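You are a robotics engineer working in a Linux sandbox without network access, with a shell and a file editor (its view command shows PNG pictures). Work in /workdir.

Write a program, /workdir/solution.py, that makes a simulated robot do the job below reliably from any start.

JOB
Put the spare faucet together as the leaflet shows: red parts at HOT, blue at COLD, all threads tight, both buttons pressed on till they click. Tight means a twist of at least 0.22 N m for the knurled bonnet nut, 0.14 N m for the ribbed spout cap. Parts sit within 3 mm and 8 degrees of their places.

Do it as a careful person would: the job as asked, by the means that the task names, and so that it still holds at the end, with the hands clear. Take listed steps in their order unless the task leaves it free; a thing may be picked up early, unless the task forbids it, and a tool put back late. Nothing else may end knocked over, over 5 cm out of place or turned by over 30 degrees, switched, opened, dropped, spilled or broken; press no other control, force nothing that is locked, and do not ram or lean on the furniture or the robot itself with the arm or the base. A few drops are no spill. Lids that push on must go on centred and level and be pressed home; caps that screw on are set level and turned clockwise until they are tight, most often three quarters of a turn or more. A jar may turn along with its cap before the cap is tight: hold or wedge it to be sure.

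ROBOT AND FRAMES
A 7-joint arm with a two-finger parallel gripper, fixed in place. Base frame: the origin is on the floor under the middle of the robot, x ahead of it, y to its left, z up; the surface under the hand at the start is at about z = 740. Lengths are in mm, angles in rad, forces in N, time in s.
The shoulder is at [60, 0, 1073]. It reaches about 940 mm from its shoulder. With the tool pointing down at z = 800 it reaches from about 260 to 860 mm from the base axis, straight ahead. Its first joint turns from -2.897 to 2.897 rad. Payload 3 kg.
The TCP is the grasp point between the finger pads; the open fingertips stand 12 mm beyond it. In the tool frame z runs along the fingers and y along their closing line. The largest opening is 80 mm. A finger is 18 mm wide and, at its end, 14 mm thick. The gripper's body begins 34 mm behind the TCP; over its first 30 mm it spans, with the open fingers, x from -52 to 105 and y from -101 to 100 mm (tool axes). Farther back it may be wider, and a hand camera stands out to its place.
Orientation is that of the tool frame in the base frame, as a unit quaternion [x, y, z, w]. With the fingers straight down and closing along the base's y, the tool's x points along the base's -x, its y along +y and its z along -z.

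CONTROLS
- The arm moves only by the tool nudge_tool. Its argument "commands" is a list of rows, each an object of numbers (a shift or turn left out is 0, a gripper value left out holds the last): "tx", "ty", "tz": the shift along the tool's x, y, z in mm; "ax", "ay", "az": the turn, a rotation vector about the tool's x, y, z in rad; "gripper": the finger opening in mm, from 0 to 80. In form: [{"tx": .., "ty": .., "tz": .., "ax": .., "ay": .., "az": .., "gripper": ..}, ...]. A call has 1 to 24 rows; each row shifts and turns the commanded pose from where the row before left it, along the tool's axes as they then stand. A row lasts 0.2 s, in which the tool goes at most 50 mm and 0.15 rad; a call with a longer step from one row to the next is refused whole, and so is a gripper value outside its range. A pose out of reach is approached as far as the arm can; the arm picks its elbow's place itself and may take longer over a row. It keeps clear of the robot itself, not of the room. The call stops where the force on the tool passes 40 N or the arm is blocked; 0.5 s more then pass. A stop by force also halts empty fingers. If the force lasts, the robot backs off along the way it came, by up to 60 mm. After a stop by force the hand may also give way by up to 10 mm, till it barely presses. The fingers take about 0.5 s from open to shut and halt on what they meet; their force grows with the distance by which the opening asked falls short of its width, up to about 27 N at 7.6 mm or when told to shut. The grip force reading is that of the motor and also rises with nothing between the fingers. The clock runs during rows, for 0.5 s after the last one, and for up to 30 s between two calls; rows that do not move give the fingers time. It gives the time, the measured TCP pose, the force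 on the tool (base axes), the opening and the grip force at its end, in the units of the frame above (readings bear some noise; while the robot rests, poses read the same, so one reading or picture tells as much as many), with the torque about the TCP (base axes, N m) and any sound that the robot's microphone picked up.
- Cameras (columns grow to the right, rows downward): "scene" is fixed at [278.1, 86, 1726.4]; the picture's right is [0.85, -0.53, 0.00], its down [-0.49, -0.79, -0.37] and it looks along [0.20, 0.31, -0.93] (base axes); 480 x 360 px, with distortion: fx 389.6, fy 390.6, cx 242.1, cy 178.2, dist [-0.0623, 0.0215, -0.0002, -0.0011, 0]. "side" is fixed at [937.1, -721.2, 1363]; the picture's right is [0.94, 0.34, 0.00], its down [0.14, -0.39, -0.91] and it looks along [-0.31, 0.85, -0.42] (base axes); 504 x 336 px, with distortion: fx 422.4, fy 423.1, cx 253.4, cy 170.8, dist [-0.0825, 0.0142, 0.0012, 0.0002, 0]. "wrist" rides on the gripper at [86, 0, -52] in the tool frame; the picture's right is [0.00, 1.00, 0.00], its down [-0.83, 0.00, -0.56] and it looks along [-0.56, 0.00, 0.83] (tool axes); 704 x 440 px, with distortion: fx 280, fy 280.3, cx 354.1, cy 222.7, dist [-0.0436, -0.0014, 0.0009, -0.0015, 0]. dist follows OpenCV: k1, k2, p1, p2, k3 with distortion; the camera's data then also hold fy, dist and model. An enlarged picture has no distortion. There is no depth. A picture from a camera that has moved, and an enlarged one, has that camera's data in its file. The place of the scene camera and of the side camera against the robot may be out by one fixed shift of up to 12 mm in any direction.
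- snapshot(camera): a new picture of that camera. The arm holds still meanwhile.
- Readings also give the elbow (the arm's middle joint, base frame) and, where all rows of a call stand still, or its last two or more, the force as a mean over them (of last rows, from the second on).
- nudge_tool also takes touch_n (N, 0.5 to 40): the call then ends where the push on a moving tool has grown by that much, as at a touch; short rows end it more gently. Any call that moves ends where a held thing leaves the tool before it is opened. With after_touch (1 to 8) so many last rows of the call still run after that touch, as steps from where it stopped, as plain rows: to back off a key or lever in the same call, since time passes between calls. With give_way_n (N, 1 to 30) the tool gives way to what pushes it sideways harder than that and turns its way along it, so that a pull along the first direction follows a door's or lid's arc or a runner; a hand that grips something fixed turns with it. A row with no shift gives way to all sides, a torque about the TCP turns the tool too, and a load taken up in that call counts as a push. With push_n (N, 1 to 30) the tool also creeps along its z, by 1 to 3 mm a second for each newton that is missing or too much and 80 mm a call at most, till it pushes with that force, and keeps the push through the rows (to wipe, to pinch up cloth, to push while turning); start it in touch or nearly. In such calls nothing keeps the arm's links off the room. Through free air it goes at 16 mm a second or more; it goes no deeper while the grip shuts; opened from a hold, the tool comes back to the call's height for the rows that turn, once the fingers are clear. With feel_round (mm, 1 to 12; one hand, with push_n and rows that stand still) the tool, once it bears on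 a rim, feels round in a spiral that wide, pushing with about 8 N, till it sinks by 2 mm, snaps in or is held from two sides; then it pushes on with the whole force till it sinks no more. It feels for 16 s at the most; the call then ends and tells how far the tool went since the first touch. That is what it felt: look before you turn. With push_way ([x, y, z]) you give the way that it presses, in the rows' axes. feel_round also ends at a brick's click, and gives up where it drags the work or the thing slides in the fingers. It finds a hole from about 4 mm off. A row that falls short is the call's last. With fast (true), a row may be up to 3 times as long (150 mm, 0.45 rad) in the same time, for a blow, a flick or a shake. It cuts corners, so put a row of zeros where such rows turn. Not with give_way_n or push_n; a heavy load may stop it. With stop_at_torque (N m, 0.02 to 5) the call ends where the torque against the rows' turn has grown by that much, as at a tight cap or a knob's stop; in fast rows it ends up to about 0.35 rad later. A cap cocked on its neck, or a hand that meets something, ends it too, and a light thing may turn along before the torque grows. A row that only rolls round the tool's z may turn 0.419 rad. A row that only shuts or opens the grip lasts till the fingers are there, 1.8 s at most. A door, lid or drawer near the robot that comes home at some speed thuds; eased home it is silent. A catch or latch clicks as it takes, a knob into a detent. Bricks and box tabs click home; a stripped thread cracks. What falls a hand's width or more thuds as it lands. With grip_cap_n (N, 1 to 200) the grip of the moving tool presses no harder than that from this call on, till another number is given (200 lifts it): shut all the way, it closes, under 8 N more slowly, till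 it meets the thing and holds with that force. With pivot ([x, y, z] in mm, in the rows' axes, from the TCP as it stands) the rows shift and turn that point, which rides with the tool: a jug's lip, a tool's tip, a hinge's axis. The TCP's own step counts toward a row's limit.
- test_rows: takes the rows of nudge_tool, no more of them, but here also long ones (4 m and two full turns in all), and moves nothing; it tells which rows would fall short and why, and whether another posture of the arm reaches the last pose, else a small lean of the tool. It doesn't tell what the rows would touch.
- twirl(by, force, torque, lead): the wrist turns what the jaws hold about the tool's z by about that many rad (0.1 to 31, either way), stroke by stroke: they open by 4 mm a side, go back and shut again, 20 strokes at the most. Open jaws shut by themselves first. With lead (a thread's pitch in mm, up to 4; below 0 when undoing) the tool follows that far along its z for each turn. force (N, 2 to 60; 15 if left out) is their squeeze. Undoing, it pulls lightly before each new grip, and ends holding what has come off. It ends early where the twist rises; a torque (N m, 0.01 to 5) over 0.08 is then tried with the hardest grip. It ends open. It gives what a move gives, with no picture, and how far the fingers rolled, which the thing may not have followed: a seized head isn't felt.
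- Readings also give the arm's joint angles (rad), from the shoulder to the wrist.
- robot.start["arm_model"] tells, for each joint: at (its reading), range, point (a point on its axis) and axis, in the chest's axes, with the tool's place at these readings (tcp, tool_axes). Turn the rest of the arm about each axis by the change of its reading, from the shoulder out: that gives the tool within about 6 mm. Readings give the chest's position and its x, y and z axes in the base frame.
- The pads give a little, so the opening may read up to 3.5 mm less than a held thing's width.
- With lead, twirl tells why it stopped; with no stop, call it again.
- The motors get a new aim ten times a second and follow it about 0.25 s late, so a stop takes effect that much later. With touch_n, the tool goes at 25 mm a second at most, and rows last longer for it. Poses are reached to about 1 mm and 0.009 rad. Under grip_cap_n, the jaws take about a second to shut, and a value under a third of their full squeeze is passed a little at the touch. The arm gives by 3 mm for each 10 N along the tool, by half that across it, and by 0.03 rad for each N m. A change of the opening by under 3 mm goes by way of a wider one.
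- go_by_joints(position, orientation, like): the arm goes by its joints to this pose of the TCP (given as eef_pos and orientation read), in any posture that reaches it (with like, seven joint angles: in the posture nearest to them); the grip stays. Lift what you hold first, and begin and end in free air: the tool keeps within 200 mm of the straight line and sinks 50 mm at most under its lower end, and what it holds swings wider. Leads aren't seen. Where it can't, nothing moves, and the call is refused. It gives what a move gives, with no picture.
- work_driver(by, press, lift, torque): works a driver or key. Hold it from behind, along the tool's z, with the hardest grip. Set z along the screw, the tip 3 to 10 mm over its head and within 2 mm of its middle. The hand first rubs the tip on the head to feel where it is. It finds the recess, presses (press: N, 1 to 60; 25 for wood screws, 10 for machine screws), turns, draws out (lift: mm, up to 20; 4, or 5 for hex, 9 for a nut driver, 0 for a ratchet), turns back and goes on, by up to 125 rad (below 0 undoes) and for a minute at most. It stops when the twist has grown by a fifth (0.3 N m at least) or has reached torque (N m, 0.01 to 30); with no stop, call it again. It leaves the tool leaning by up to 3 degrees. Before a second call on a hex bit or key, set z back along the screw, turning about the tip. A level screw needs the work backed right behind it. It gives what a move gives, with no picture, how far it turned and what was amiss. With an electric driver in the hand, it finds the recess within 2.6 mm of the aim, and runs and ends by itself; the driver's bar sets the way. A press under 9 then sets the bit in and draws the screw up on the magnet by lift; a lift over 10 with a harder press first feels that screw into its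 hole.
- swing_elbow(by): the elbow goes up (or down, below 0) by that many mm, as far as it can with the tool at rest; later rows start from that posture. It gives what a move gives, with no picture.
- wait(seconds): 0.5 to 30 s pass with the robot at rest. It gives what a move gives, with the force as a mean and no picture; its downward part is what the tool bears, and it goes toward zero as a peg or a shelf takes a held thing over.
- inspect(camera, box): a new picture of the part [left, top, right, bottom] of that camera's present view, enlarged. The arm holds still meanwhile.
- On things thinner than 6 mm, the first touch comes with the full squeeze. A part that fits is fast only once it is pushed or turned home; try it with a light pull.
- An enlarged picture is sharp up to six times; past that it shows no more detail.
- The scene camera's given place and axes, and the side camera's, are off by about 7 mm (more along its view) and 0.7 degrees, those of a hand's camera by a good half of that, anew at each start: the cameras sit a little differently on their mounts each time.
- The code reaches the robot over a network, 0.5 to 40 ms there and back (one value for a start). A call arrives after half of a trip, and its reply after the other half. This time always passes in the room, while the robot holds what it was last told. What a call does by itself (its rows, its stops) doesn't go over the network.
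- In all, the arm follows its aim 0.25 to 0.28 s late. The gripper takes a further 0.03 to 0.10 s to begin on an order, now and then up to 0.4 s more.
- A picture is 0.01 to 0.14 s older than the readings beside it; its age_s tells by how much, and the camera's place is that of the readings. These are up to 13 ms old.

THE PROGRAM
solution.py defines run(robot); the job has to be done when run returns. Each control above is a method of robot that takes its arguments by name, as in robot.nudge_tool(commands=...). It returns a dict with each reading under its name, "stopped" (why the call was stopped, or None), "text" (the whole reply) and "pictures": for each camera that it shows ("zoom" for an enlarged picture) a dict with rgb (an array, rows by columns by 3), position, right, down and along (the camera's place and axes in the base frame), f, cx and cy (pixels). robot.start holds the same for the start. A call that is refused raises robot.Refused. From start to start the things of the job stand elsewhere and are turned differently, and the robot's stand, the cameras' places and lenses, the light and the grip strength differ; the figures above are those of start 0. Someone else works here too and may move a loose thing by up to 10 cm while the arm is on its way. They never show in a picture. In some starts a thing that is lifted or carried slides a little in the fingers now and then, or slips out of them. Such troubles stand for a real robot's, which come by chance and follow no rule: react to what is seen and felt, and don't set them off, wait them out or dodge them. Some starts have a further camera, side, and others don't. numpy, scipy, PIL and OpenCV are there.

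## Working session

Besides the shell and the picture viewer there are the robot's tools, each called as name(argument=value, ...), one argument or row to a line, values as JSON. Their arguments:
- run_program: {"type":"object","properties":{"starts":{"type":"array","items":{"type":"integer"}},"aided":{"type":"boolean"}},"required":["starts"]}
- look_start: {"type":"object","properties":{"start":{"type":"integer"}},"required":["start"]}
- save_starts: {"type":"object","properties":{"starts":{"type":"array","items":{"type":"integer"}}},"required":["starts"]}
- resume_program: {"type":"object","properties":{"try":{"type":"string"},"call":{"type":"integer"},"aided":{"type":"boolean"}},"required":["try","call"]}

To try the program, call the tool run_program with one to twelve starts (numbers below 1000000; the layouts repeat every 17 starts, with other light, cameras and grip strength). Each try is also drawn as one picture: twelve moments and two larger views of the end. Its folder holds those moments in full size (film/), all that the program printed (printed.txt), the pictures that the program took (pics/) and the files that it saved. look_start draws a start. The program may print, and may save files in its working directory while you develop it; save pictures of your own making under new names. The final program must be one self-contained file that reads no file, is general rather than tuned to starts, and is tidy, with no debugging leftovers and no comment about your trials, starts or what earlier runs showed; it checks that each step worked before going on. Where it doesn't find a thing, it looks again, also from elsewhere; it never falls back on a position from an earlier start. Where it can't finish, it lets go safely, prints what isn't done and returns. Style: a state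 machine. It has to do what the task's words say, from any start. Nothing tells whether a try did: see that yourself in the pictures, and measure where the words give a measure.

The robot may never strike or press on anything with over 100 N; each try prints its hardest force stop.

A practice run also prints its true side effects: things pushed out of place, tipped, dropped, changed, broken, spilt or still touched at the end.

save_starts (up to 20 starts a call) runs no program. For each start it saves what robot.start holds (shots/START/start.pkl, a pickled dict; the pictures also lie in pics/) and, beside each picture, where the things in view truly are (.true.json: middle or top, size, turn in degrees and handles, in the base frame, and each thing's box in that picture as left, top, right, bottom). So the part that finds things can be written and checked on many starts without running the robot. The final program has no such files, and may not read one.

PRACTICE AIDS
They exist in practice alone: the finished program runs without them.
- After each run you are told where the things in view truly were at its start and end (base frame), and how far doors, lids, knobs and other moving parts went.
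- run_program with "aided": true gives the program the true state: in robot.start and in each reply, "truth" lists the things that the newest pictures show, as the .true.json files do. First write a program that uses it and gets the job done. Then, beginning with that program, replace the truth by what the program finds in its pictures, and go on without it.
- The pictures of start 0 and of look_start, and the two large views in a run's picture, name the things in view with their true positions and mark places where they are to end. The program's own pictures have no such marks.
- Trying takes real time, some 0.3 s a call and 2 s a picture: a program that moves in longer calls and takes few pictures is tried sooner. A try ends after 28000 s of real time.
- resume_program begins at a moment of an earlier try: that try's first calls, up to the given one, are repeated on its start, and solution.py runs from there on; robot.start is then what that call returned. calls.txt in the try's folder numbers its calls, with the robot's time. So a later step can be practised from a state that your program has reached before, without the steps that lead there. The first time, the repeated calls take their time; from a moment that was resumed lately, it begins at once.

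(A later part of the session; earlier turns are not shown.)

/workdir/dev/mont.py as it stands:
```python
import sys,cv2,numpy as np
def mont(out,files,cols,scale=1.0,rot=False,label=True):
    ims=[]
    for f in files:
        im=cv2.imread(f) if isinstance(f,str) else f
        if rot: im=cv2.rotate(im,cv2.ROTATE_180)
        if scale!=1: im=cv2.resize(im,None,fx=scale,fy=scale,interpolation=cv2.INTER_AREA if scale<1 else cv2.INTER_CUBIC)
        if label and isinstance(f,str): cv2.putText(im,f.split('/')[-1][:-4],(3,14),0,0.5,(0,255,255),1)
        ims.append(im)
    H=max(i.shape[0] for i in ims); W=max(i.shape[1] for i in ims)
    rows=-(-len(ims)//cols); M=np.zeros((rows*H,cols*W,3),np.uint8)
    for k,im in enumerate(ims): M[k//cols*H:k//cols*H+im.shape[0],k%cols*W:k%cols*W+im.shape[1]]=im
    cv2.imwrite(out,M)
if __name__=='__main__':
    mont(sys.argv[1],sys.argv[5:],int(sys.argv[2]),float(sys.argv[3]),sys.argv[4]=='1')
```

```bash
cd /workdir && cat src/70_job.py
```

```text
# ------------------------------------------------------------------- the job

class State(Enum):
    FIND_FAUCET = auto()
    SURVEY = auto()
    CALIBRATE = auto()
    CHOOSE = auto()
    SEARCH = auto()
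    LOCATE = auto()
    PLAN = auto()
    DRAG = auto()
    APPROACH = auto()
    GRASP = auto()
    PARK = auto()
    CARRY = auto()
    INSERT = auto()
    CHECK = auto()
    TAMP = auto()
    RETAKE = auto()
    SCREW = auto()
    PRESS = auto()
    NEXT_STEP = auto()
    AIM_SPOUT = auto()
    RECOVER = auto()
    WITHDRAW = auto()
    DONE = auto()


HOT, MIDDLE, COLD = 1, 0, -1
POSTS = {HOT: "HOT", MIDDLE: "middle", COLD: "COLD"}
LEAFLET = [(RUBBER_SEAT, HOT), (RUBBER_SEAT, COLD), (CARTRIDGES[RED], HOT), (CARTRIDGES[BLUE], COLD),
           (BONNET_NUT, HOT), (BONNET_NUT, COLD), (CHROME_BELL, HOT), (CHROME_BELL, COLD),
           (ACRYLIC_KNOB, HOT), (ACRYLIC_KNOB, COLD), (BUTTONS[RED], HOT), (BUTTONS[BLUE], COLD),
           (BRASS_DIVERTER, MIDDLE), (NYLON_RING, MIDDLE), (SWING_SPOUT, MIDDLE), (SPOUT_CAP, MIDDLE)]
TIGHT = {BONNET_NUT: 0.22, SPOUT_CAP: 0.14}
THREAD_LEAD = 1.4
PATIENCE = {State.RECOVER: 10, State.INSERT: 8, State.DRAG: 6, State.AIM_SPOUT: 5}
ENDURANCE = 40


class Job:
    """The state machine: each state is the method of the same name, and returns the next state."""

    def __init__(self, robot):
        self.robot, self.bench = robot, Bench(robot)
        self.arm = self.bench.arm
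        self.steps = list(LEAFLET)
        self.hot_side, self.stems, self.overview, self.places = 1, {}, [], []
        self.part = self.grip = self.goal = self.lost_at = self.doubted = None
        self.holding = self.parks = False
        self.resume = State.FIND_FAUCET
        self.tries, self.faults = Counter(), []

    def run(self):
        state = self.resume
        while state is not State.DONE:
            self.tries[state] += 1
            try:
                state = getattr(self, state.name.lower())()
            except Exception as trouble:  # also a refused call, or pictures that make no sense
                print(f"{state.name}: {trouble}")
                state = State.DONE if state is State.WITHDRAW else State.RECOVER
            if self.tries[state] >= PATIENCE.get(state, ENDURANCE):
                state = State.WITHDRAW
        undone = self.faults + [f"{kind.name} on the {POSTS[post]} post" for kind, post in self.steps]
        print("Not done: " + "; ".join(undone) if undone else "The faucet is put together.")

    @property
    def kind(self):
        return self.steps[0][0]

    @property
    def wanted(self):
        return Counter(kind for kind, _ in self.steps)

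    def post(self, which):
        return self.bench.body @ pose((0, which * self.hot_side * VALVE_SPAN, 0))

    @property
    def seat(self):
        """The pose, on the table under this step's post, of the part as it has to be turned."""
        kind, which = self.steps[0]
        return self.post(which) @ spin(self.stems[which] if kind is ACRYLIC_KNOB else np.pi)

    @property
    def load(self):
        return carry(self.grip.held, self.part.kind.shape.hull)

    # ---- getting to know the table

    def find_faucet(self):
        bench, arm, sightings = self.bench, self.arm, []
        bench.go(raised(arm.aim, max(0, TABLE + 330 - arm.aim[2, 3])))
        for name in ("scene", "wrist"):
            picture = self.robot.snapshot(camera=name)["pictures"][name]
            camera = arm.camera if name == "wrist" else Camera()
            camera.balance(picture["rgb"])
            sightings.append(spot_body(View(picture, camera)))
        sightings = sorted((sighting for sighting in sightings if sighting[1] > 0.03), key=lambda s: -s[1])
        if not sightings:
            bench.go(tool_pose(SHOULDER + 420 * level(bearing(arm.aim[:3, 3]) / 2), attitude(arm.aim)[1]))
            raise Trouble("the faucet is not in sight")
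        bench.body = sightings[(self.tries[State.FIND_FAUCET] - 1) % len(sightings)][0]
        bench.view_from_above(carry(bench.body, (-70, 0, 0)), 400, squarely=4)
        view = arm.snapshot()
        arm.camera.balance(view.rgb)
        body, self.hot_side = body_by_dots(arm.look(carry(bench.body, 30 * UP), 150), bench.body)
        if body is None:
            raise Trouble("the faucet's red and blue dots are not where it seemed to be")
        bench.body = body
        self.overview = [view]
        bench.draw_chart(self.overview)
        return State.SURVEY

    def survey(self):
        self.resume = State.SURVEY
        self.overview += self.bench.survey()
        self.bench.draw_chart(self.overview)
        return State.CALIBRATE

    def calibrate(self):
        bench, views = self.bench, []
        self.resume = State.CALIBRATE if self.tries[State.CALIBRATE] % 2 else State.FIND_FAUCET
        tops = [carry(self.post(which), VALVE_TOP * UP) for which in (HOT, COLD)]
        for turn, slant in ((2.6, 0.05), (1.2, 0.45), (0, 0.85), (-1.1, 0.45)):
            if bench.view_about(carry(bench.body, (-20, 0, 45)), 200, bench.ahead + turn, slant):
                views += [self.arm.look(top - 20 * UP - 18 * bench.body[:3, 0], 48) for top in tops]
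        for top in tops:
            views += bench.look_round(top, 150, 30, 0.55)
        if len(views) < 6:
            raise Trouble("there is no room to look at the faucet")
        bench.body = calibrate(views, bench.body, self.hot_side)
        if likeness(views, BODY, bench.body) < 0.5:
            raise Trouble("the close pictures of the faucet do not agree")
        bench.draw_chart(self.overview)
        bench.room.clutter = bench.chart.tiles()
        bench.take_stock(self.overview[1:], self.wanted)
        self.overview.clear()
        return State.CHOOSE

    # ---- getting hold of a part

    def choose(self):
        self.resume = State.CHOOSE
        self.bench.unwind()
        parts = [part for part in self.bench.loose if part.kind is self.kind]
        if not parts or self.lost_at is not None:
            return State.SEARCH
        self.part = max(parts, key=lambda part: self.bench.trust(part) - 0.1 * part.tilt)
        return State.LOCATE

    def search(self):
        """Looks where a part went missing; else over more and more of the table, and then into its nooks."""
        bench = self.bench
        if self.lost_at is not None:
            place, self.lost_at = self.lost_at, None
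            self.rummage(place, self.part.kind, 150, 0.2)
            return State.CHOOSE
        while self.places:
            self.rummage(self.places.pop(0), self.kind, 90, 0.4)
            if any(part.kind is self.kind and bench.convinces(part) for part in bench.loose):
                return State.CHOOSE
        spouts = [part for part in bench.loose if part.kind is SWING_SPOUT]
        if bench.surveys == 1 and spouts and not self.tries[State.PLAN]:
            self.part, self.places = spouts[0], [spouts[0].middle, spouts[0].frame[:3, 3]]
            return State.LOCATE
        if bench.surveys == 3:
            print(f"SEARCH: no {self.kind.name} is to be found")
            return State.WITHDRAW
        bench.surveys += 1
        views = bench.survey(320 + 80 * bench.surveys, 240 - 20 * bench.surveys)
        bench.draw_chart(views, bench.chart)
        bench.take_stock(views, self.wanted, self.kind)
        self.places = bench.hiding_places()
        return State.CHOOSE

    def rummage(self, place, kind, radius, slant):
        """Takes stock afresh round a place, with an eye for one kind of part."""
        views = self.bench.look_round(np.array([*place[:2], self.bench.floor]), 150 + radius, radius, slant)
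        self.bench.take_stock(views, self.wanted, kind)

    def lose_part(self):
        self.bench.loose.remove(self.part)
        self.lost_at = self.part.middle
        return State.SEARCH

    def locate(self):
        """Makes sure of a part, and of how it lies, from close by."""
        bench, part = self.bench, self.part
        size, others = part.kind.shape.size, bench.things(part)
        views = bench.look_round(part.middle, 150 + size, size + 14, 0.42)
        if distance_to(bench.chart.walls()[:1] + bench.ramps, part.middle[None], 150) < 150:
            bench.draw_chart([self.arm.snapshot()], bench.chart)
        seen = find_again(views, part, bench.floor, others)
        if not bench.convinces(seen):
            bench.mirages.append(Part(part.kind, part.frame, seen.score))
            return self.lose_part()
        part.frame, part.score = seen.frame, seen.score
        if part.kind in CARTRIDGES.values():
            part.frame = quarter_turn(views, STEM, part.frame, others)
        return State.PLAN

    def plan(self):
        """Takes the part to fit it; or else to set it down handier; or else moves what is in its way."""
        part = self.part
        neighbours = sorted((other for other in self.bench.loose if other is not part), key=part.gap_to)
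        if not neighbours or part.gap_to(neighbours[0]) > 1.5 or neighbours[0].middle[2] < part.middle[2] + 5:
            planner = Planner(self.bench, part)
            self.grip = planner.to_fit(self.seat) if part.kind is self.kind else None
            self.parks = self.grip is None
            self.grip = self.grip or planner.to_park()
            if self.grip:
                return State.APPROACH
        if not neighbours or part.gap_to(neighbours[0]) > 45:
            return State.DRAG
        self.part = neighbours[0]
        return State.LOCATE

    def drag(self):
        """Draws a part that the fingers cannot get round toward the open, under one fingertip."""
        bench, arm, part = self.bench, self.arm, self.part
        choice = Planner(bench, part).to_drag()
        if choice is None:
            raise Trouble(f"there is no way to get at the {part.kind.name}")
        tool, shift = choice
        bench.travel(backed(tool, HOVER), gap=DRAG_OPENING)
        bench.go(backed(tool, 25), raised(tool, 5), step=15)
        arm.move(raised(tool, -8), step=1.5, touch_n=2.5)
        arm.move(pose(shift) @ arm.aim, step=4, push_n=3, push_way=(-tool[2, :3]).tolist())
        bench.go(raised(arm.aim, 8), backed(raised(arm.aim, 8), HOVER), step=15)
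        part.frame = pose(shift) @ part.frame
        return self.lose_part()

    def approach(self):
        """Brings the open fingers over the part, and sees that nobody has moved it meanwhile."""
        bench, part = self.bench, self.part
        tool = self.grip.tool_at(part.frame)
        bench.travel(backed(tool, HOVER), gap=self.grip.opening)
        near = carry(self.grip.held, part.kind.shape.hull)
        with bench.coming_in(tool):
            bench.go(backed(tool, FINGERTIP + 8 - near[abs(near[:, 0]) < 25, 2].min()), step=20, settle=1)
        proven = self.doubted is not None and np.linalg.norm(self.doubted - part.middle) < 1.5
        if proven or not has_moved(self.look_at(part.kind, part.frame), part, bench.things(part)):
            self.doubted = None
            return State.GRASP
        self.doubted = part.middle
        bench.go(backed(tool, HOVER))
        return self.lose_part()

    def close_on(self, tool):
        """Goes gently along the fingers to a pose, and shuts them on the part."""
        arm, name = self.arm, self.part.kind.name
        arm.trim(backed(tool, (tool[:3, 3] - arm.tool[:3, 3]) @ tool[:3, 2]), within=1.0)
        if not arm.move(tool, step=4, touch_n=5):
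            arm.trim(tool)
        if np.linalg.norm(arm.tool[:3, 3] - tool[:3, 3]) > 2.5:
            raise Trouble(f"the fingers met something beside the {name}")
        arm.grip(0)
        if abs(arm.gap + 1 - self.grip.width) > 3.5:
            raise Trouble(f"the fingers did not close on the {name}")
        self.holding = True

    def grasp(self):
        bench, part, grip = self.bench, self.part, self.grip
        tool = raised(grip.tool_at(part.frame), TABLE - bench.floor)
        with bench.coming_in(tool):
            self.close_on(tool)
        bench.loose.remove(part)
        view = self.look_at(part.kind, part.frame)
        held = inverse(view.tool) @ part.frame
        held = pose((0, -carry(held, carry(inverse(grip.held), np.zeros(3)))[1], 0)) @ held
        grip.held = inverse(view.tool) @ fit([view], part.kind.shape, view.tool @ held, JUST_TAKEN, 2.0,
                                             bench.things(), axes=backed(view.tool, -PAD_MIDDLE))
        bench.go(backed(tool, 10), backed(tool, HOVER), step=20)
        self.check_hold()
        return State.PARK if self.parks else State.CARRY

    def check_hold(self):
        if not self.arm.squeezes:
            raise Trouble(f"the {self.part.kind.name} has slipped out of the fingers")

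    def look_at(self, kind, frame):
        """A close picture of a part; of the spout, of its hub and the tube next to it."""
        if kind is SWING_SPOUT:
            return self.arm.look(carry(frame, (10, 0, 18)), 42)
        return self.arm.look(carry(frame, kind.shape.middle), kind.shape.size + 8)

    def look_in_hand(self):
        """Sees how far the part has slid in the fingers; None if it cannot be made out there."""
        kind, grip = self.part.kind, self.grip
        self.check_hold()
        view = self.look_at(kind, self.arm.tool @ grip.held)
        before = view.tool @ grip.held
        now = find_in_hand(view, kind, before, self.bench.things())
        if now is None:
            return None
        self.part.frame, grip.held = now, inverse(view.tool) @ now
        return np.linalg.norm(carry(now, kind.shape.hull) - carry(before, kind.shape.hull), axis=1).max()

    def let_go(self, distance):
        self.arm.release()
        self.holding = False
        self.bench.go(backed(self.arm.aim, 8), backed(self.arm.aim, distance), step=20, settle=1)

    def set_down(self):
        """Sets the held part down in the open, as upright as the hand can; returns its pose there."""
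        bench, planner = self.bench, Planner(self.bench, self.part)
        for rank in range(len(RIGHTING_SHARES)):
            goal = planner.parking(self.grip, rank)[0]
            tool = None if goal is None else raised(self.grip.tool_at(goal), TABLE - bench.floor)
            if tool is not None and bench.route(backed(tool, HOVER), self.load):
                break
        else:
            raise Trouble(f"there is no free place for the {self.part.kind.name}")
        bench.travel(backed(tool, HOVER), self.load)
        bench.go(raised(tool, 15), step=15)
        self.arm.move(tool, step=2, touch_n=3)
        self.let_go(HOVER)
        return goal

    def park(self):
        bench, part = self.bench, self.part
        self.look_in_hand()
        part.frame = goal = self.set_down()
        bench.parkings += 1
        if part.tilt < 0.6:
            upright = swing(goal[:3, :3] @ part.kind.up, UP) @ pose(turn=goal[:3, :3])
            part.frame = laid(part.kind.shape, upright, np.array([*part.middle[:2], bench.floor]))
        bench.loose.append(part)
        self.rummage(part.middle, part.kind, 60 + part.kind.shape.size, 0.25)
        return State.CHOOSE

    # ---- putting it on

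    def carry(self):
        self.goal = Planner(self.bench, self.part).seating(self.grip, self.seat)[0]
        if self.goal is None or lean_of(self.grip.tool_at(self.goal)) > 0.45:
            return State.PARK
        self.bench.travel(self.tool_over(self.kind.meets + 30), self.load)
        self.bench.go(self.tool_over(self.kind.meets + 12), step=10)
        slid = self.look_in_hand()
        if slid is None:
            return State.INSERT if self.bench.parkings % 2 else State.PARK
        return State.CARRY if slid > 4 else State.INSERT

    def tool_over(self, height):
        """The tool pose that has the held part on its post's axis at this height."""
        return self.grip.tool_at(raised(self.goal, height))

    @property
    def depth(self):
        """The height of the held part's underside over the table."""
        return (self.arm.tool @ self.grip.held)[2, 3] - self.bench.floor

    def insert(self):
        """Lowers the part onto its post; where it bears on a rim, feels round for the way in."""
        arm, kind, held = self.arm, self.kind, self.grip.held
        arm.clicked = False
        self.bench.go(self.tool_over(kind.meets + 4), step=5)
        arm.trim(self.tool_over(kind.meets + 4), within=0.5)
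        arm.move(self.tool_over(max(kind.lands, kind.entered - 8) - 2), step=2.5, touch_n=6)
        down = (-held[:3, 2]).tolist()
        if self.depth > kind.entered and arm.squeezes:
            arm.nudge([{}] * 3, push_n=8, feel_round=3, push_way=down)
        if self.depth > kind.entered and arm.squeezes and kind is ACRYLIC_KNOB:
            turns = np.outer(np.repeat([0.06, -0.06, 0.06, -0.06, 0.06], [2, 4, 6, 8, 4]), held[:3, 2])
            arm.nudge([dict(zip(("ax", "ay", "az"), turn)) for turn in turns.tolist()],
                      push_n=6, push_way=down, pivot=held[:3, 3].tolist())
        enough = VALVE_TOP - 1 if kind is RUBBER_SEAT else kind.entered  # the fingertips cannot follow a seat in
        if self.depth > enough:
            arm.move(raised(arm.aim, kind.lands - 2 - self.depth), step=2.5, touch_n=6)
        if self.depth > enough and arm.squeezes:
            self.bench.go(raised(arm.aim, kind.meets + 30 - self.depth), step=10)
            print(f"INSERT: the {kind.name} did not go on")
            if kind is ACRYLIC_KNOB:
                self.stems[self.steps[0][1]] += np.pi / 6
            return State.CARRY if self.tries[State.INSERT] % 2 else State.PARK
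        self.resume = State.CHECK
        self.let_go(45)
        return State.CHECK

    def height_seen(self):
        """The height at which new pictures show this step's part on its post, or None if they don't."""
        bench, kind = self.bench, self.kind
        frame = raised(self.goal, kind.home)
        views = [] if kind is RUBBER_SEAT else [self.look_at(kind, frame)]
        self.part = find_on_post(views, kind, frame, bench.things())
        if self.part.score < SURE + 0.1:
            middle = carry(frame, kind.shape.middle * UP)
            views = bench.look_round(middle, 185, min(kind.shape.size + 15, 50), 0.1 if kind is RUBBER_SEAT else 0.45)
            self.part = find_on_post(views, kind, frame, bench.things())
        if self.part.score < SURE + 0.1:
            cocked = find_on_post(views, kind, frame, bench.things(), cocked=True)
            self.part = max(self.part, cocked, key=lambda part: part.score)
        rise = (carry(self.part.frame, kind.shape.hull) - carry(frame, kind.shape.hull))[:, 2].max()
        return kind.home + rise if self.part.score > SURE else None

    def check(self):
        """Sees whether the part is on its post and has gone down as far as it should."""
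        kind, height = self.kind, self.height_seen()
        down = height is not None and height < kind.lands + 2
        if kind is RUBBER_SEAT and not down and self.tries[State.TAMP] < self.tries[State.GRASP]:
            return State.TAMP
        if height is None:
            print(f"CHECK: the {kind.name} is not on its post")
            self.lost_at = self.seat[:3, 3]
            return State.SEARCH
        if not down and kind is not RUBBER_SEAT:
            print(f"CHECK: the {kind.name} sits too high")
            return State.RETAKE
        if kind in TIGHT:
            return State.SCREW
        return State.PRESS if kind in BUTTONS.values() else State.NEXT_STEP

    def tamp(self):
        """Pushes in a seat that has caught in the mouth of its post; the cartridge takes it the rest of the way."""
        self.bear_on(VALVE_TOP + 9, forces=(6, 12))
        return State.CHECK

    def retake(self):
        """Takes a part that is stuck on its post, and draws it off."""
        bench, hold = self.bench, self.kind.holds[0]
        tool = self.tool_over(carry(self.part.frame, hold.at)[2] - hold.at[2] - bench.floor)
        bench.travel(backed(tool, HOVER), gap=self.grip.width + 14)
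        self.close_on(tool)
        bench.go(self.tool_over(self.kind.meets + 30), step=5)
        return State.CARRY

    def screw(self):
        """Turns the nut or cap down, stroke by stroke, then tightens it slowly against the torque reading."""
        bench, arm, kind = self.bench, self.arm, self.kind
        hold, foot = kind.holds[0], self.seat[:3, 3] * (1, 1, 0) + TABLE * UP

        def tool(twist, height):
            return tool_pose(foot + (height + hold.at[2] + PAD_MIDDLE) * UP, bearing(foot) + twist)

        def turn(angle, step, torque):
            row = {"az": step, "tz": step * THREAD_LEAD / (2 * np.pi)}
            stopped = arm.nudge([row] * int(angle / step), stop_at_torque=torque)
            arm.grip(hold.width + 9)
            if stopped and "torque" not in stopped:
                raise Trouble(f"the {kind.name} could not be turned ({stopped})")
            return bool(stopped)

        def take(height):
            back = attitude(tool(first, height))[1] - attitude(arm.aim)[1]
            count = int(np.ceil(abs(back) / 0.4))
            arm.nudge([{"az": float(-back / count)} for _ in range(count)])
            bench.go(tool(first, height), step=10)
            arm.trim(tool(first, height))
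            arm.grip(0)
            if abs(arm.gap + 1 - hold.width) > 3.5:
                raise Trouble(f"the {kind.name} is not on its post")

        twists = np.arange(*TWIST_RANGE, 0.15)[1:]
        clear = [in_reach(at) and bench.room.clearance([at], hold.width + 9, bench.things()) > 1
                 for at in (tool(twist, kind.home) for twist in twists)]
        last, first = twists[blobs_of(np.array([clear]))[0][[0, -1], 1]]
        bench.travel(tool(first, kind.lands + 45), gap=hold.width + 9)
        height = np.clip(self.part.frame[2, 3] - bench.floor, kind.home, kind.lands)
        for _ in range(int(40 / (first - last))):
            take(height)
            if turn(first - last, 0.3, 0.11) and height < kind.home + 2.2:
                break
            height = max(height - (first - twist_of(arm.tool)) * THREAD_LEAD / (2 * np.pi), kind.home)
        reached = 0.0
        for torque in (0.3, 0.3, 0.26, 0.235, TIGHT[kind] + 0.02):
            if reached <= torque:
                take(kind.home)
                reached = max(reached, torque * turn(0.73, 0.03, torque))
        bench.go(backed(arm.aim, 45), step=20, settle=1)
        return self.judge(reached >= TIGHT[kind], "is not tight")

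    def press(self):
        self.bear_on(self.kind.home + 14, forces=(25, 34))
        return self.judge(self.arm.clicked, "did not click")

    def bear_on(self, height, forces):
        """Presses with the shut fingertips on what is at this height on the post, harder each time till it clicks."""
        bench, arm = self.bench, self.arm
        top = self.seat[:3, 3] * (1, 1, 0) + (TABLE + height + FINGERTIP) * UP
        tools = [tool_pose(top, bearing(top) + twist) for twist in np.arange(*TWIST_RANGE, 0.25)]
        tool = best_of([(bench.turning(tool), tool) for tool in tools if in_reach(tool)],
                       lambda tool: bench.room.clearance([raised(tool, 8)], 0, bench.things()))
        bench.travel(raised(tool, 35), gap=0)
        for force in forces:
            bench.go(raised(tool, 7), step=10)
            arm.trim(raised(tool, 7))
            arm.move(raised(tool, -8 - force / 2), step=0.7 + force / 45, touch_n=force)
            if arm.clicked:
                break
        bench.go(raised(tool, 35), step=10)
        arm.grip(40)

    def judge(self, felt, fault):
        """Goes on if the part was felt to go home and is seen there; else tries again, and at last notes the fault."""
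        height = self.height_seen()
        if not felt or height is None or height > self.kind.home + 2.2:
            if self.tries[State.SCREW] + self.tries[State.PRESS] < 3:
                return State.CHECK
            self.faults.append(f"the {self.kind.name} on the {POSTS[self.steps[0][1]]} post {fault}")
        return State.NEXT_STEP

    def next_step(self):
        bench = self.bench
        if self.kind is BONNET_NUT:
            stem = raised(self.post(self.steps[0][1]), CARTRIDGES[RED].home)
            views = bench.look_round(carry(stem, STEM.middle), 135, 18, 0.5)
            self.stems[self.steps[0][1]] = heading(quarter_turn(views, STEM, stem, ())[:3, 0]) - bench.ahead
        bench.fitted.append(Part(self.kind, raised(self.goal, self.kind.home)))
        self.steps.pop(0)
        self.tries, self.places, self.goal, bench.surveys, bench.parkings = Counter(), [], None, 0, 0
        return State.CHOOSE if self.steps else State.AIM_SPOUT

    def aim_spout(self):
        """Swings the spout back to the labels' side if it has turned along with its cap."""
        bench, arm = self.bench, self.arm
        self.resume = State.AIM_SPOUT
        self.part = next(part for part in bench.fitted if part.kind is SWING_SPOUT)
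        home = raised(self.post(MIDDLE) @ spin(np.pi), SWING_SPOUT.home)
        bench.view_from_above(carry(home, (40, 0, 30)), 260)
        view, others = arm.snapshot(), bench.things(self.part)
        self.part.frame = find_swung(view, home, others)
        swung = turn_of(inverse(home) @ self.part.frame)[2]
        if abs(swung) < 0.02:
            if likeness([view], *self.part.thing, others) < SURE:
                self.faults.append("the spout does not sit as it should")
            return State.WITHDRAW
        planner = Planner(bench, self.part)
        self.grip = best_of([(cost + planner.awkwardness(grasp), grasp)
                             for cost, grasp in grasps_of(self.part, TUBE_HOLDS[-2])
                             if in_reach(grasp.tool_at(home))], planner.room_for_hand)
        if self.grip is None:
            raise Trouble("there is no way to take the spout")
        bench.travel(backed(self.grip.tool_at(self.part.frame), HOVER), gap=self.grip.opening)
        self.close_on(self.grip.tool_at(self.part.frame))
        self.holding = False
        bench.go(*(self.grip.tool_at(home @ spin(np.sign(swung) * angle))
                   for angle in spaced(0, abs(swung), 0.04)[::-1]), settle=1)
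        arm.trim(self.grip.tool_at(home))
        self.let_go(HOVER)
        return State.AIM_SPOUT

    # ---- when something goes wrong, and at the end

    def recover(self):
        """Frees the hand, sees whether it still holds its part, and takes the job up from there."""
        arm = self.arm
        arm.call("wait", seconds=0.5)
        if self.holding and not arm.squeezes:
            self.holding, self.lost_at, self.resume = False, arm.tool[:3, 3], State.CHOOSE
            if self.goal is not None and np.linalg.norm((arm.tool - self.goal)[:2, 3]) < 25:
                self.lost_at, self.resume = None, State.CHECK
        if not self.holding:
            arm.release()
        arm.move(backed(arm.aim, np.clip(TABLE + 170 - arm.tool[2, 3], 1, 100)), step=5, touch_n=15)
        if self.bench.chart:
            self.bench.unwind(self.load if self.holding else NO_POINTS)
        return State.PARK if self.holding else self.resume

    def withdraw(self):
        """Sets down what the hand may still hold, and takes the hand out of the way."""
        arm = self.arm
        if self.holding:
            with suppress(Trouble):
                self.set_down()
        if self.holding:
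            arm.move(raised(arm.aim, TABLE - arm.aim[2, 3]), step=4, touch_n=3)
            self.let_go(HOVER)
        if self.bench.chart:
            self.bench.view_from_above(carry(self.bench.body, (-120, 0, 0)), 380)
        return State.DONE


def run(robot):
    Job(robot).run()
```

```bash
cd /workdir && cat src/10_core.py && cat src/25_parts.py && cat dev/wrap.py dev/lib.py dev/ed.py
```

```text
from collections import Counter
from contextlib import contextmanager, suppress
from dataclasses import dataclass
from enum import Enum, auto
from functools import cached_property, lru_cache
from itertools import dropwhile, islice, product

import numpy as np
import cv2
from scipy.optimize import least_squares
from scipy.spatial.transform import Rotation

# ------------------------------------------------------------------ geometry
# Lengths are in mm, angles in rad; a pose is a 4 x 4 matrix.

UP = np.array([0.0, 0.0, 1.0])


def unit(v):
    v = np.asarray(v, float)
    return v / (np.linalg.norm(v, axis=-1, keepdims=True) + 1e-12)


def pose(at=(0, 0, 0), turn=(0, 0, 0)):
    """A pose from a place and a rotation vector or matrix."""
    out = np.eye(4)
    turn = np.asarray(turn, float)
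    out[:3, :3] = turn if turn.ndim == 2 else cv2.Rodrigues(turn)[0]
    out[:3, 3] = at
    return out


def inverse(frame):
    return pose(-frame[:3, :3].T @ frame[:3, 3], frame[:3, :3].T)


def carry(frame, points):
    return np.asarray(points, float) @ frame[:3, :3].T + frame[:3, 3]


def turn_of(frame):
    return Rotation.from_matrix(frame[:3, :3]).as_rotvec()


def spin(angle):
    return pose(turn=(0, 0, angle))


def raised(frame, height):
    return pose(UP * height) @ frame


def turned(frame, about, turn):
    """A pose after a turn (a rotation vector) about a point."""
    return pose(about, turn) @ pose(-np.asarray(about)) @ frame


def heading(v):
    return float(np.arctan2(v[1], v[0]))


def level(angle):
    return np.array([np.cos(angle), np.sin(angle), 0.0])


def wrap(angle, period=2 * np.pi):
    return (angle + period / 2) % period - period / 2


def angle_between(a, b):
    return float(np.arctan2(np.linalg.norm(np.cross(a, b)), np.dot(a, b)))


def swing(a, b):
    """The shortest rotation that takes direction a to direction b."""
    return pose(turn=unit(np.cross(a, b)) * angle_between(a, b))


def spaced(low, high, gap):
    """Values from low to high, at most gap apart."""
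    return np.linspace(low, high, max(2, int(np.ceil((high - low) / gap)) + 1))


def lattice(xs, ys, zs):
    """Every point with one value from each list, indexed as the lists are."""
    return np.stack(np.meshgrid(xs, ys, zs, indexing="ij"), -1).astype(float)


def ring_of(radius, gap):
    """Unit vectors round the z axis, about gap apart at this radius."""
    angles = np.linspace(0, 2 * np.pi, max(6, 2 * int(np.pi * radius / gap)), endpoint=False)
    return np.stack([np.cos(angles), np.sin(angles), 0 * angles], 1)


def joined(groups):
    """Stacks a list of equally long tuples of arrays, column by column."""
    return [np.concatenate(column) for column in zip(*groups)]


# ------------------------------------------------------------------- the kit
# A part's origin is the middle of its underside. The faucet's origin is on the table
# under the middle post, with x away from the labels and y along the row of posts.

VALVE_SPAN = 101.6
VALVE_TOP = 65.3
DOT_AHEAD, DOT_HEIGHT = 36.0, 29.8
LEDGES = (9.0, 29.3, 44.0)

SEAT = Shape(Drum(8.7, 0, 10, BLACK, [(8.5, 0.3), (8.5, 9.7), (4.0, 10)], bore=4.0))
NUT = Shape(Drum(17.7, 0, 14, BRASS, [(17.7, 0.3), (17.4, 13.6), (7.0, 14), (14.0, 0.3)], bore=7.0))
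BELL = Shape(Drum(22.5, 3, 29, WHITE, bore=7.3),
             Drum(21.2, 29, 31.3, WHITE, [(21.2, 31.3), (7.3, 33)], bore=7.3, sides=False),
             Drum(24.0, 0, 3, OTHER, [(23.9, 0.3), (19.3, 0.2)], bore=19.3, sides=False))
KNOB = Shape(Drum(19.7, 15.8, 22, WHITE, [(19.4, 21.6), (9.7, 20.6)], bore=9.3, sides=False),
             Drum(20.6, 0, 15.8, WHITE, bore=5.4, sides=False),
             loops=[square(8.7, 15.8), square(8.6, 0.8), star(8, 20.0, 22.1, 0.0), star(8, 20.0, 22.1, 15.8)])
STEM = Shape(Block((-4, 4), (-4, 4), (23.5, 38.2), WHITE, lines=True), Drum(3.0, 38.2, 46.5, WHITE, sides=False))
DIVERTER = Shape(Drum(6.0, 0, 8.5, BRASS, [(5.7, 0.3), (5.8, 8.2)]),
                 Drum(4.0, 8.5, 15.5, BRASS),
                 Drum(6.0, 15.5, 30, BRASS, [(5.8, 15.8), (5.7, 29.7)]))
RING = Shape(Drum(17.0, 0, 9, WHITE, [(16.8, 0.3), (16.8, 8.6), (12.6, 8.6), (12.5, 0.3)], bore=12.4))
CAP = Shape(Drum(16.9, 0, 19.5, WHITE, [(16.7, 0.3), (11.15, 0)]),
            Drum(15.9, 19.5, 21.5, WHITE, [(15.9, 21.3)], sides=False))

ELBOW = [np.array([137.8 + 14 * np.sin(a), 0, 42.5 + 14 * np.cos(a)]) for a in np.linspace(-0.34, np.pi / 2, 5)]
TUBE_START, TUBE_END = np.array([16.0, 0, 14.5]), ELBOW[0]
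TUBE_WAY = unit(TUBE_END - TUBE_START)
SPOUT = Shape(Drum(17.0, 0, 30, WHITE, [(16.85, 0.0), (16.85, 29.7), (12.2, 29.7)], bore=12.2),
              pipe(TUBE_START, TUBE_END, 8.6, WHITE),
              *(pipe(start, end, 8.6, WHITE) for start, end in zip(ELBOW, ELBOW[1:])),
              Drum(10.7, 30.8, 44.5, WHITE, [(10.4, 31.1), (10.4, 44.2)], frame=pose((151.8, 0, 0))))


def cartridge_shape(tint):
    return Shape(Drum(8.7, 0, 11, tint, [(8.4, 0.4)]),
                 Drum(12.5, 11, 14, tint, [(12.3, 11.2), (12.3, 13.8)], sides=False),
                 Drum(6.5, 14, 23.5, tint, [(6.3, 23.3)]),
                 Drum(4.6, 23.5, 39, WHITE, sides=False),
                 Drum(3.0, 39, 46.5, WHITE, [(2.7, 46.0)]))


def button_shape(tint):
    return Shape(Drum(9.0, 0, 13.5, tint, [(8.95, 0.2), (8.35, 13.2), (3.75, 0), (3.1, 0.4)]))


def valve_pieces(side):
    post = Drum(13.5, 44, VALVE_TOP, BRASS, [(13.4, VALVE_TOP - 0.1), (9.2, VALVE_TOP - 0.7)],
                bore=9.1, frame=pose((0, side * VALVE_SPAN, 0)))
    dot = Drum(6.5, DOT_HEIGHT - 0.3, DOT_HEIGHT, OTHER, [(6.55, DOT_HEIGHT)], sides=False,
               frame=pose((-DOT_AHEAD, side * VALVE_SPAN, 0)))
    deck_end = Drum(27.0, 29, 44, WHITE, sides=False, frame=pose((0, side * 104.0, 0)))
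    return post, dot, deck_end


BODY = Shape(Block((-45.2, 40), (-135, 135), (0, 29.3), WOOD),
             Block((-27, 27), (-118, 118), (29, 44), WHITE),
             Drum(12.0, 44, 82.5, BRASS),
             Drum(10.0, 82.5, 91.5, BRASS, [(9.85, 91.2), (6.35, 90.6)], bore=6.4),
             *valve_pieces(-1), *valve_pieces(1))

SPOUT_REST = Shape(Block((-20, 20), (-92, 98), (0, 9), WOOD, lines=True),
                   Drum(11.2, 9, 24.3, WOOD, [(10.7, 24.0)], frame=pose((0, 75.6, 0))),
                   Block((-11.9, 11.9), (-85.8, -66.4), (9, 40.3), WOOD, lines=True))


@dataclass(eq=False)
class Hold:
    """A round stretch of a part that the pads can take, and how far beyond the TCP it then lies."""
    at: tuple
    depth: float
    width: float
    axis: tuple = (0, 0, 1)
    cost: float = 0.0


@dataclass(eq=False)
class Kind:
    """A sort of part. Heights of its underside over the table: where it first meets the faucet,
    where it has surely entered, where it lands when let go, and where it is home.
    It is put on by the first of its holds, and in so many ways (turns about its axis)."""
    name: str
    shape: Shape
    tint: int
    holds: list
    meets: float
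    entered: float
    lands: float
    home: float
    ways: int = 24
    either_way_up: bool = False
    up: tuple = (0, 0, 1)

    @cached_property
    def tilts(self):
        """The angles from upright at which a round part can lie still."""
        angles = np.radians(np.arange(-2, 183, 2))
        heights = np.array([((self.shape.middle - self.shape.hull) @ level(a)[[1, 2, 0]]).max() for a in angles])
        still = angles[1:-1][(heights[1:-1] < heights[:-2]) & (heights[1:-1] < heights[2:])]
        return still[still < 2] if self.either_way_up else still

    def flipped(self, frame):
        """The pose at which the part fills much the same room the other way up."""
        about = (0, 0, 15) if self.shape is SPOUT else self.shape.middle
        return frame @ turned(pose(), about, np.pi * unit(np.cross((0, 1, 0), self.up)))


def waist(height, depth, width):
    return [Hold((0, 0, height), depth, width)]


RUBBER_SEAT = Kind("rubber seat", SEAT, BLACK, waist(8, 10.5, 17.4), 65.3, 62.5, 48, 44, either_way_up=True)
BONNET_NUT = Kind("bonnet nut", NUT, BRASS, waist(8.5, 6.5, 35.6), 101, 65, 63, 59)
CHROME_BELL = Kind("chrome bell", BELL, WHITE, waist(23, 7, 45), 101, 48, 44.3, 44.3)
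ACRYLIC_KNOB = Kind("acrylic knob", KNOB, WHITE, waist(9, 6, 44), 101, 81, 78.2, 78.2, ways=4)
BRASS_DIVERTER = Kind("diverter", DIVERTER, BRASS, waist(25, 7, 12), 91.5, 77, 68, 68)
NYLON_RING = Kind("nylon ring", RING, WHITE, waist(5.7, 8.3, 34), 98, 56, 44, 44, either_way_up=True)
SPOUT_CAP = Kind("spout cap", CAP, WHITE, waist(12.5, 5.5, 34), 98, 90, 88.2, 84.5)
TUBE_HOLDS = [Hold(TUBE_START + along * TUBE_WAY, 3.2, 18, TUBE_WAY, abs(along - 46) / 10)
              for along in (30, 46, 62, 78, 94, 110)]
SWING_SPOUT = Kind("spout", SPOUT, WHITE, [Hold((0, 0, 20), 4, 34), Hold((151.8, 0, 34), 6, 22, cost=4), *TUBE_HOLDS],
                   98, 58, 53, 53, ways=1, up=(-0.21, 0, 0.978))
COLOURS = {RED: "red", BLUE: "blue"}
CARTRIDGES = {tint: Kind(f"{name} cartridge", cartridge_shape(tint), tint,
                         waist(20, 8, 13) + waist(26, 3, 13) + waist(36, 3, 9.5), 65.3, 57, 54.2, 54.2, ways=4)
              for tint, name in COLOURS.items()}
BUTTONS = {tint: Kind(f"{name} button", button_shape(tint), tint, waist(10, 8, 18), 101, 98, 96.2, 94.4)
           for tint, name in COLOURS.items()}


# ---- dev wrapper
import pickle as _pk, traceback as _tb, time as _time, sys as _sys
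np.set_printoptions(precision=2, suppress=True, linewidth=200)
_LOG = open('log.txt', 'w')
_N = [0]
def L(*a): print(*a, file=_LOG, flush=True)
_view_of = Arm.view_of
def _vo(self, picture):
    v = _view_of(self, picture); _N[0] += 1; v.number = _N[0]
    p = {k: x for k, x in picture.items() if k != 'rgb'}
    p['png'] = cv2.imencode('.png', picture['rgb'])[1]
    f = _sys._getframe(2)
    _pk.dump(dict(picture=p, tool=self.tool, gap=self.gap, error=self.camera.error, cast=self.camera.cast, time=self.reply['time'], by=f.f_code.co_name), open(f'v{_N[0]:03d}.pkl', 'wb'))
    L(f'  pic {_N[0]} by {f.f_code.co_name}')
    return v
Arm.view_of = _vo
def _aim(self, a):
    f = self.aim
    for row in a.get('commands', []): f = f @ pose([row.get(k, 0) for k in ("tx", "ty", "tz")], [row.get(k, 0) for k in ("ax", "ay", "az")])
    return f
_call = Arm.call
def _c(self, control, **a):
    s = _call(self, control, **a); r = self.reply; lean, yaw = attitude(self.tool)
    L(f"    t{r['time']:.0f} n{len(a.get('commands', []))} {({k: v for k, v in a.items() if k not in ('commands', 'push_way')}) or ''} p{r['eef_pos']} e{self.tool[:3, 3] - _aim(self, a)[:3, 3]} j3 {r['joint angles'][2]:.1f} w{np.round(r['joint angles'][4:],1)} yaw{yaw:.2f} lean{np.linalg.norm(lean):.2f} F{r['force']} Mz{r['moment'][2]} g{r['finger_gap']}/{r['grip_force']}", r.get('heard') or '', (s or '')[:70], *[v for k, v in r.items() if 'reach' in k and control != 'swing_elbow'])
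    return s
Arm.call = _c
_run = run
def run(robot):
    t = _time.time()
    try: _run(robot)
    except Exception: L(_tb.format_exc()); print('CRASH', _tb.format_exc()[-200:])
    print(f'real {_time.time() - t:.0f}s cpu {_time.process_time():.0f}s pics {_N[0]} MB {__import__("resource").getrusage(0).ru_maxrss >> 10}')
def _f(fr): return f"{fr[:3,3]} yaw{np.degrees(heading(fr[:3,0])):.1f} tilt{np.degrees(angle_between(fr[:3,2],UP)):.1f}"
def _state(name):
    m = getattr(Job, name)
    def w(self):
        L(f"{name.upper()} {self.steps[0][0].name if self.steps else ''} call{_CALLS[0]}"); t = _time.process_time(); _JOB[:] = [self]
        if name in ('choose', 'search', 'plan', 'aim_spout'): _save(self)
        s = m(self); p = self.part
        if name in ('calibrate', 'search', 'park'):
            L('  body', _f(self.bench.body), 'err', self.arm.camera.error[:3, 3], 'clutter', len(self.bench.room.clutter), 'leaflets', len(self.bench.leaflets), 'rest', len(self.bench.rest))
            for q in self.bench.loose: L('   stock', q.kind.name, _f(q.frame), f'{q.score:.2f}')
        if name in ('locate', 'check', 'screw', 'press'): L('  => part', p.kind.name, _f(p.frame), f'h{p.frame[2,3]-self.bench.floor:.1f} score {p.score:.2f}', _true(p))
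        if name in ('plan', 'grasp', 'carry') and self.grip: L('  => held', self.grip.held[:3, 3], self.grip.held[:3, 2], self.grip.opening, 'parks' * self.parks)
        if name == 'next_step' and len(self.steps) in (10, 11): L('  => stems', {k: round(np.degrees(v + self.bench.ahead) % 90, 1) for k, v in self.stems.items()})
        if _time.process_time() - t > 3: L(f'  cpu {_time.process_time() - t:.0f}')
        return s
    setattr(Job, name, w)
_JOB = []; _CALLS = [0]
for _s in State:
    if _s is not State.DONE: _state(_s.name.lower())
_KINDS = {k.name: k for k, _ in LEAFLET}
def _save(j):
    b = j.bench; P = lambda ps: [(p.kind.name, p.frame, p.score) for p in ps]; B = lambda ts: [([(q.bounds, q.frame) for q in s.pieces], f) for s, f in ts]
    _pk.dump(dict(**({"chart": [np.packbits(b.chart.bare), np.packbits(b.chart.pale)]} if b.chart.bare is not None else {}), body=b.body, low=b.chart.low, high=b.chart.high, leaflets=B(b.leaflets), furniture=B(b.room.furniture), clutter=B(b.room.clutter), rest=[f for _, f in b.rest], loose=P(b.loose), fitted=P(b.fitted), mistakes=P(b.mirages), left=len(j.steps), hot=j.hot_side, stems=j.stems, error=j.arm.camera.error, cast=j.arm.camera.cast, aim=j.arm.aim, lens={k: (np.zeros((440, 704, 0)) if k == 'rgb' else v) for k, v in j.arm.lens.items()}, lost=j.lost_at, part=b.loose.index(j.part) if j.part in b.loose else None, reply={k: j.arm.reply[k] for k in ('eef_pos', 'orientation', 'finger_gap', 'time')}), open(f's{_CALLS[0]:04d}.pkl', 'wb'))
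def _restore(robot, d):
    robot.start.setdefault('pictures', {}); robot.start['pictures'] = {'wrist': d['lens']}
    j = Job(robot); b = j.bench; P = lambda ps: [Part(_KINDS[n], f, s) for n, f, s in ps]; B = lambda ts: [(Shape(*[Block(*q, frame=g) for q, g in s]), f) for s, f in ts]
    b.body = d['body']; b.chart = Chart.__new__(Chart); b.chart.low, b.chart.high, b.chart.body = d['low'], d['high'], d['body']; b.chart.bare, b.chart.pale = [np.unpackbits(x, count=561*561).reshape(561, 561) > 0 for x in d["chart"]] if "chart" in d else (None, None)
    _s = Chart.CELL * np.arange(-Chart.HALF, Chart.HALF + 1); b.chart.grid = carry(b.body, lattice(_s, _s, [0])[:, :, 0])
    if "chart" not in d: b.draw_chart = lambda *a: None
    b.leaflets, b.room.furniture, b.room.clutter = B(d['leaflets']), B(d['furniture']), B(d['clutter']); b.rest = [(SPOUT_REST, f) for f in d['rest']]
    b.loose, b.fitted, b.mirages = P(d['loose']), P(d['fitted']), P(d['mistakes']); j.steps = LEAFLET[16 - d['left']:]; j.hot_side, j.stems = d['hot'], d['stems']
    j.arm.camera.error, j.arm.camera.cast, j.arm.aim, j.lost_at = d['error'], d['cast'], d['aim'], d['lost']; j.part = None if d['part'] is None else b.loose[d['part']]
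    return j
_fa = find_again
def find_again(views, part, *a, **k):
    r = _fa(views, part, *a, **k); L('  again', part.kind.name, r.middle - part.middle, f'{r.score:.2f}'); _note(views, part.kind, r.frame); return r
def _note(views, kind, frame):
    for v in views: _NOTES[v.number] = (kind.name, frame)
    _pk.dump(_NOTES, open('notes.pkl', 'wb'))
_NOTES = {}
_fh = find_in_hand
def find_in_hand(view, kind, frame, others):
    _note([view], kind, frame); r = _fh(view, kind, frame, others); T = inverse(view.tool)
    if r is None: return L("  inhand none")
    L('  inhand', (T @ r)[:3, 3] - (T @ frame)[:3, 3], turn_of(T @ r @ inverse(T @ frame)), f'{edge_share(view, kind.shape, frame, others) or 0:.2f} -> {edge_share(view, kind.shape, r, others) or 0:.2f}'); _note([view], kind, r); return r
_la = Job.look_at
def _l(self, kind, frame, *a):
    v = _la(self, kind, frame, *a); _note([v], kind, frame); return v
Job.look_at = _l
_TRUTH = []
def _true(p):
    if not _TRUTH: return ''
    ts = _TRUTH[0]; ts = ts['things'] if isinstance(ts, dict) else ts
    ts = [t for t in ts if t['name'].endswith(p.kind.name)]
    if not ts: return ''
    t = min(ts, key=lambda t: np.linalg.norm(p.middle - t['centre'])); return f"TRUE d{p.middle - t['centre']} {({k: v for k, v in t.items() if k not in ('name', 'centre', 'box', 'handles', 'boxes')})}"
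class _R:
    def __init__(s, r): s._r = r; s.start = dict(r.start); s.Refused = r.Refused
    def __getattr__(s, n):
        f = getattr(s._r, n)
        def g(**k):
            _CALLS[0] += 1; r = f(**k)
            if r.get('truth') and r.get('pictures'): _TRUTH[:] = [r['truth']]
            return r
        return g
_print = print
def print(*a, **k):
    _print(*a, **k)
    if 'file' not in k: L('!!', *a)
_run2 = run
def run(robot): _run2(_R(robot))
import sys,pickle,glob,json,time,os
for _f in sorted(glob.glob('/workdir/src/[0-9]*.py')): exec(compile(open(_f).read(),_f,'exec'))
sys.path.insert(0,'/workdir/dev')
from mont import mont
np.set_printoptions(precision=2,suppress=True,linewidth=200)
PAL=np.array([[90,160,90],[255,255,255],[0,0,0],[0,0,255],[255,60,0],[0,200,255],[60,100,150],[200,0,200],[60,60,60]],np.uint8)
def truth_of(i):
    T={}
    for c in ('scene','wrist','side'):
        for t in json.load(open(f'/workdir/shots/{i%17}/pics/000_{c}.true.json'))['things']: T[(t['name'],tuple(t['centre']))]=t
    return list(T.values())
def draw(view,things,im=None,col=(0,0,255),k=1):
    im=view.rgb[...,::-1].copy() if im is None else im
    for shape,frame in things:
        for u in view.outline(shape,frame,gap=1.2)[1]: cv2.circle(im,tuple(np.round(((u+.5)*k-.5)).astype(int)),0 if view.scale(frame[:3,3])*k<3 else 1,col,-1)
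    return im
class _A(Arm):
    def __init__(s,d,cam): s.d=d; s.camera=cam
    tool=property(lambda s:s.d['tool']); gap=property(lambda s:s.d['gap'])
def load(run,ns=None,cam=None):
    fs=sorted(glob.glob(f'/workdir/runs/{run}/v[0-9]*.pkl'))
    if cam is None:
        cam=Camera(); d=pickle.load(open(fs[-1],'rb')); cam.error=d['error']; cam.cast=d['cast']
    out=[]
    for k,f in enumerate(fs,1):
        if ns is not None and k not in ns: continue
        d=pickle.load(open(f,'rb')); d['picture']['rgb']=cv2.imdecode(d['picture']['png'],1)
        v=_A(d,cam).view_of(d['picture']); v.d=d; v.number=k; out.append(v)
    return out
def bgr(v): return v.rgb[...,::-1].copy()
import re
def body_of(run):
    t=open(f'/workdir/runs/{run}/printed.txt').read()
    m=re.search(r'cal \d+ \[(.*?)\] (\S+)',t); return pose([float(x) for x in m[1].split()])@spin(float(m[2]))
RUNS={int(r.split('start')[1]):r.split('/')[-1] for r in sorted(glob.glob('/workdir/runs/01[23]_*')) if 'cal ' in open(r+'/printed.txt').read()}
def split(vs):
    return [v for v in vs if v.focal<800 and v.number!=2],[v for v in vs if v.focal>=800 and v.number>2]
def split(i,vs):
    if RUNS[i].startswith('012'): return vs[:1]+vs[10:],vs[2:10]
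    return vs[:1]+vs[2:-9],vs[-9:]
_x=np.load('/workdir/dev/fix_mix.npy'); CAM0=Camera(); CAM0.error=pose(_x[:3],_x[3:6]/100)
def old(f):
    p=pickle.load(open(f'/workdir/runs/{f}.pkl','rb')); v=View(p,CAM0)
    v.tool=pose(p['tcp'],(v.told@inverse(CAMERA_MOUNT))[:3,:3]); v.told=v.tool@CAMERA_MOUNT; return v
KN={'rubber seat':RUBBER_SEAT,'red cartridge':CARTRIDGES[RED],'blue cartridge':CARTRIDGES[BLUE],'knurled bonnet nut':BONNET_NUT,'chrome bell':CHROME_BELL,'acrylic knob':ACRYLIC_KNOB,'red button':BUTTONS[RED],'blue button':BUTTONS[BLUE],'brass diverter':BRASS_DIVERTER,'nylon ring':NYLON_RING,'ribbed spout cap':SPOUT_CAP}
def crop(v,c,n=100,k=2,things=(),label='',tints=False):
    im=PAL[v.tints] if tints else bgr(v); u=v.project(c)
    im=cv2.warpAffine(im,np.array([[k,0,k*(n/2-u[0])],[0,k,k*(n/2-u[1])]]),(int(n*k),int(n*k)),flags=cv2.INTER_NEAREST if tints else cv2.INTER_CUBIC)
    for s,f in things:
        for p in v.outline(s,f)[1]: cv2.circle(im,tuple(np.round((p-u+n/2)*k).astype(int)),0 if k*v.scale(c)<4 else 1,(0,0,255),-1)
    cv2.putText(im,label,(2,12),0,.45,(0,255,255)); return im
def sub(f,a,b):
    f='/workdir/src/'+[x for x in __import__('os').listdir('/workdir/src') if x.startswith(str(f))][0]
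    s=open(f).read(); assert s.count(a)>=1,(f,a); open(f,'w').write(s.replace(a,b,1))
def between(f,a,b,new):
    f='/workdir/src/'+[x for x in __import__('os').listdir('/workdir/src') if x.startswith(str(f))][0]
    s=open(f).read(); i=s.index(a); j=s.index(b,i) if b else len(s); open(f,'w').write(s[:i]+new+s[j:])
```

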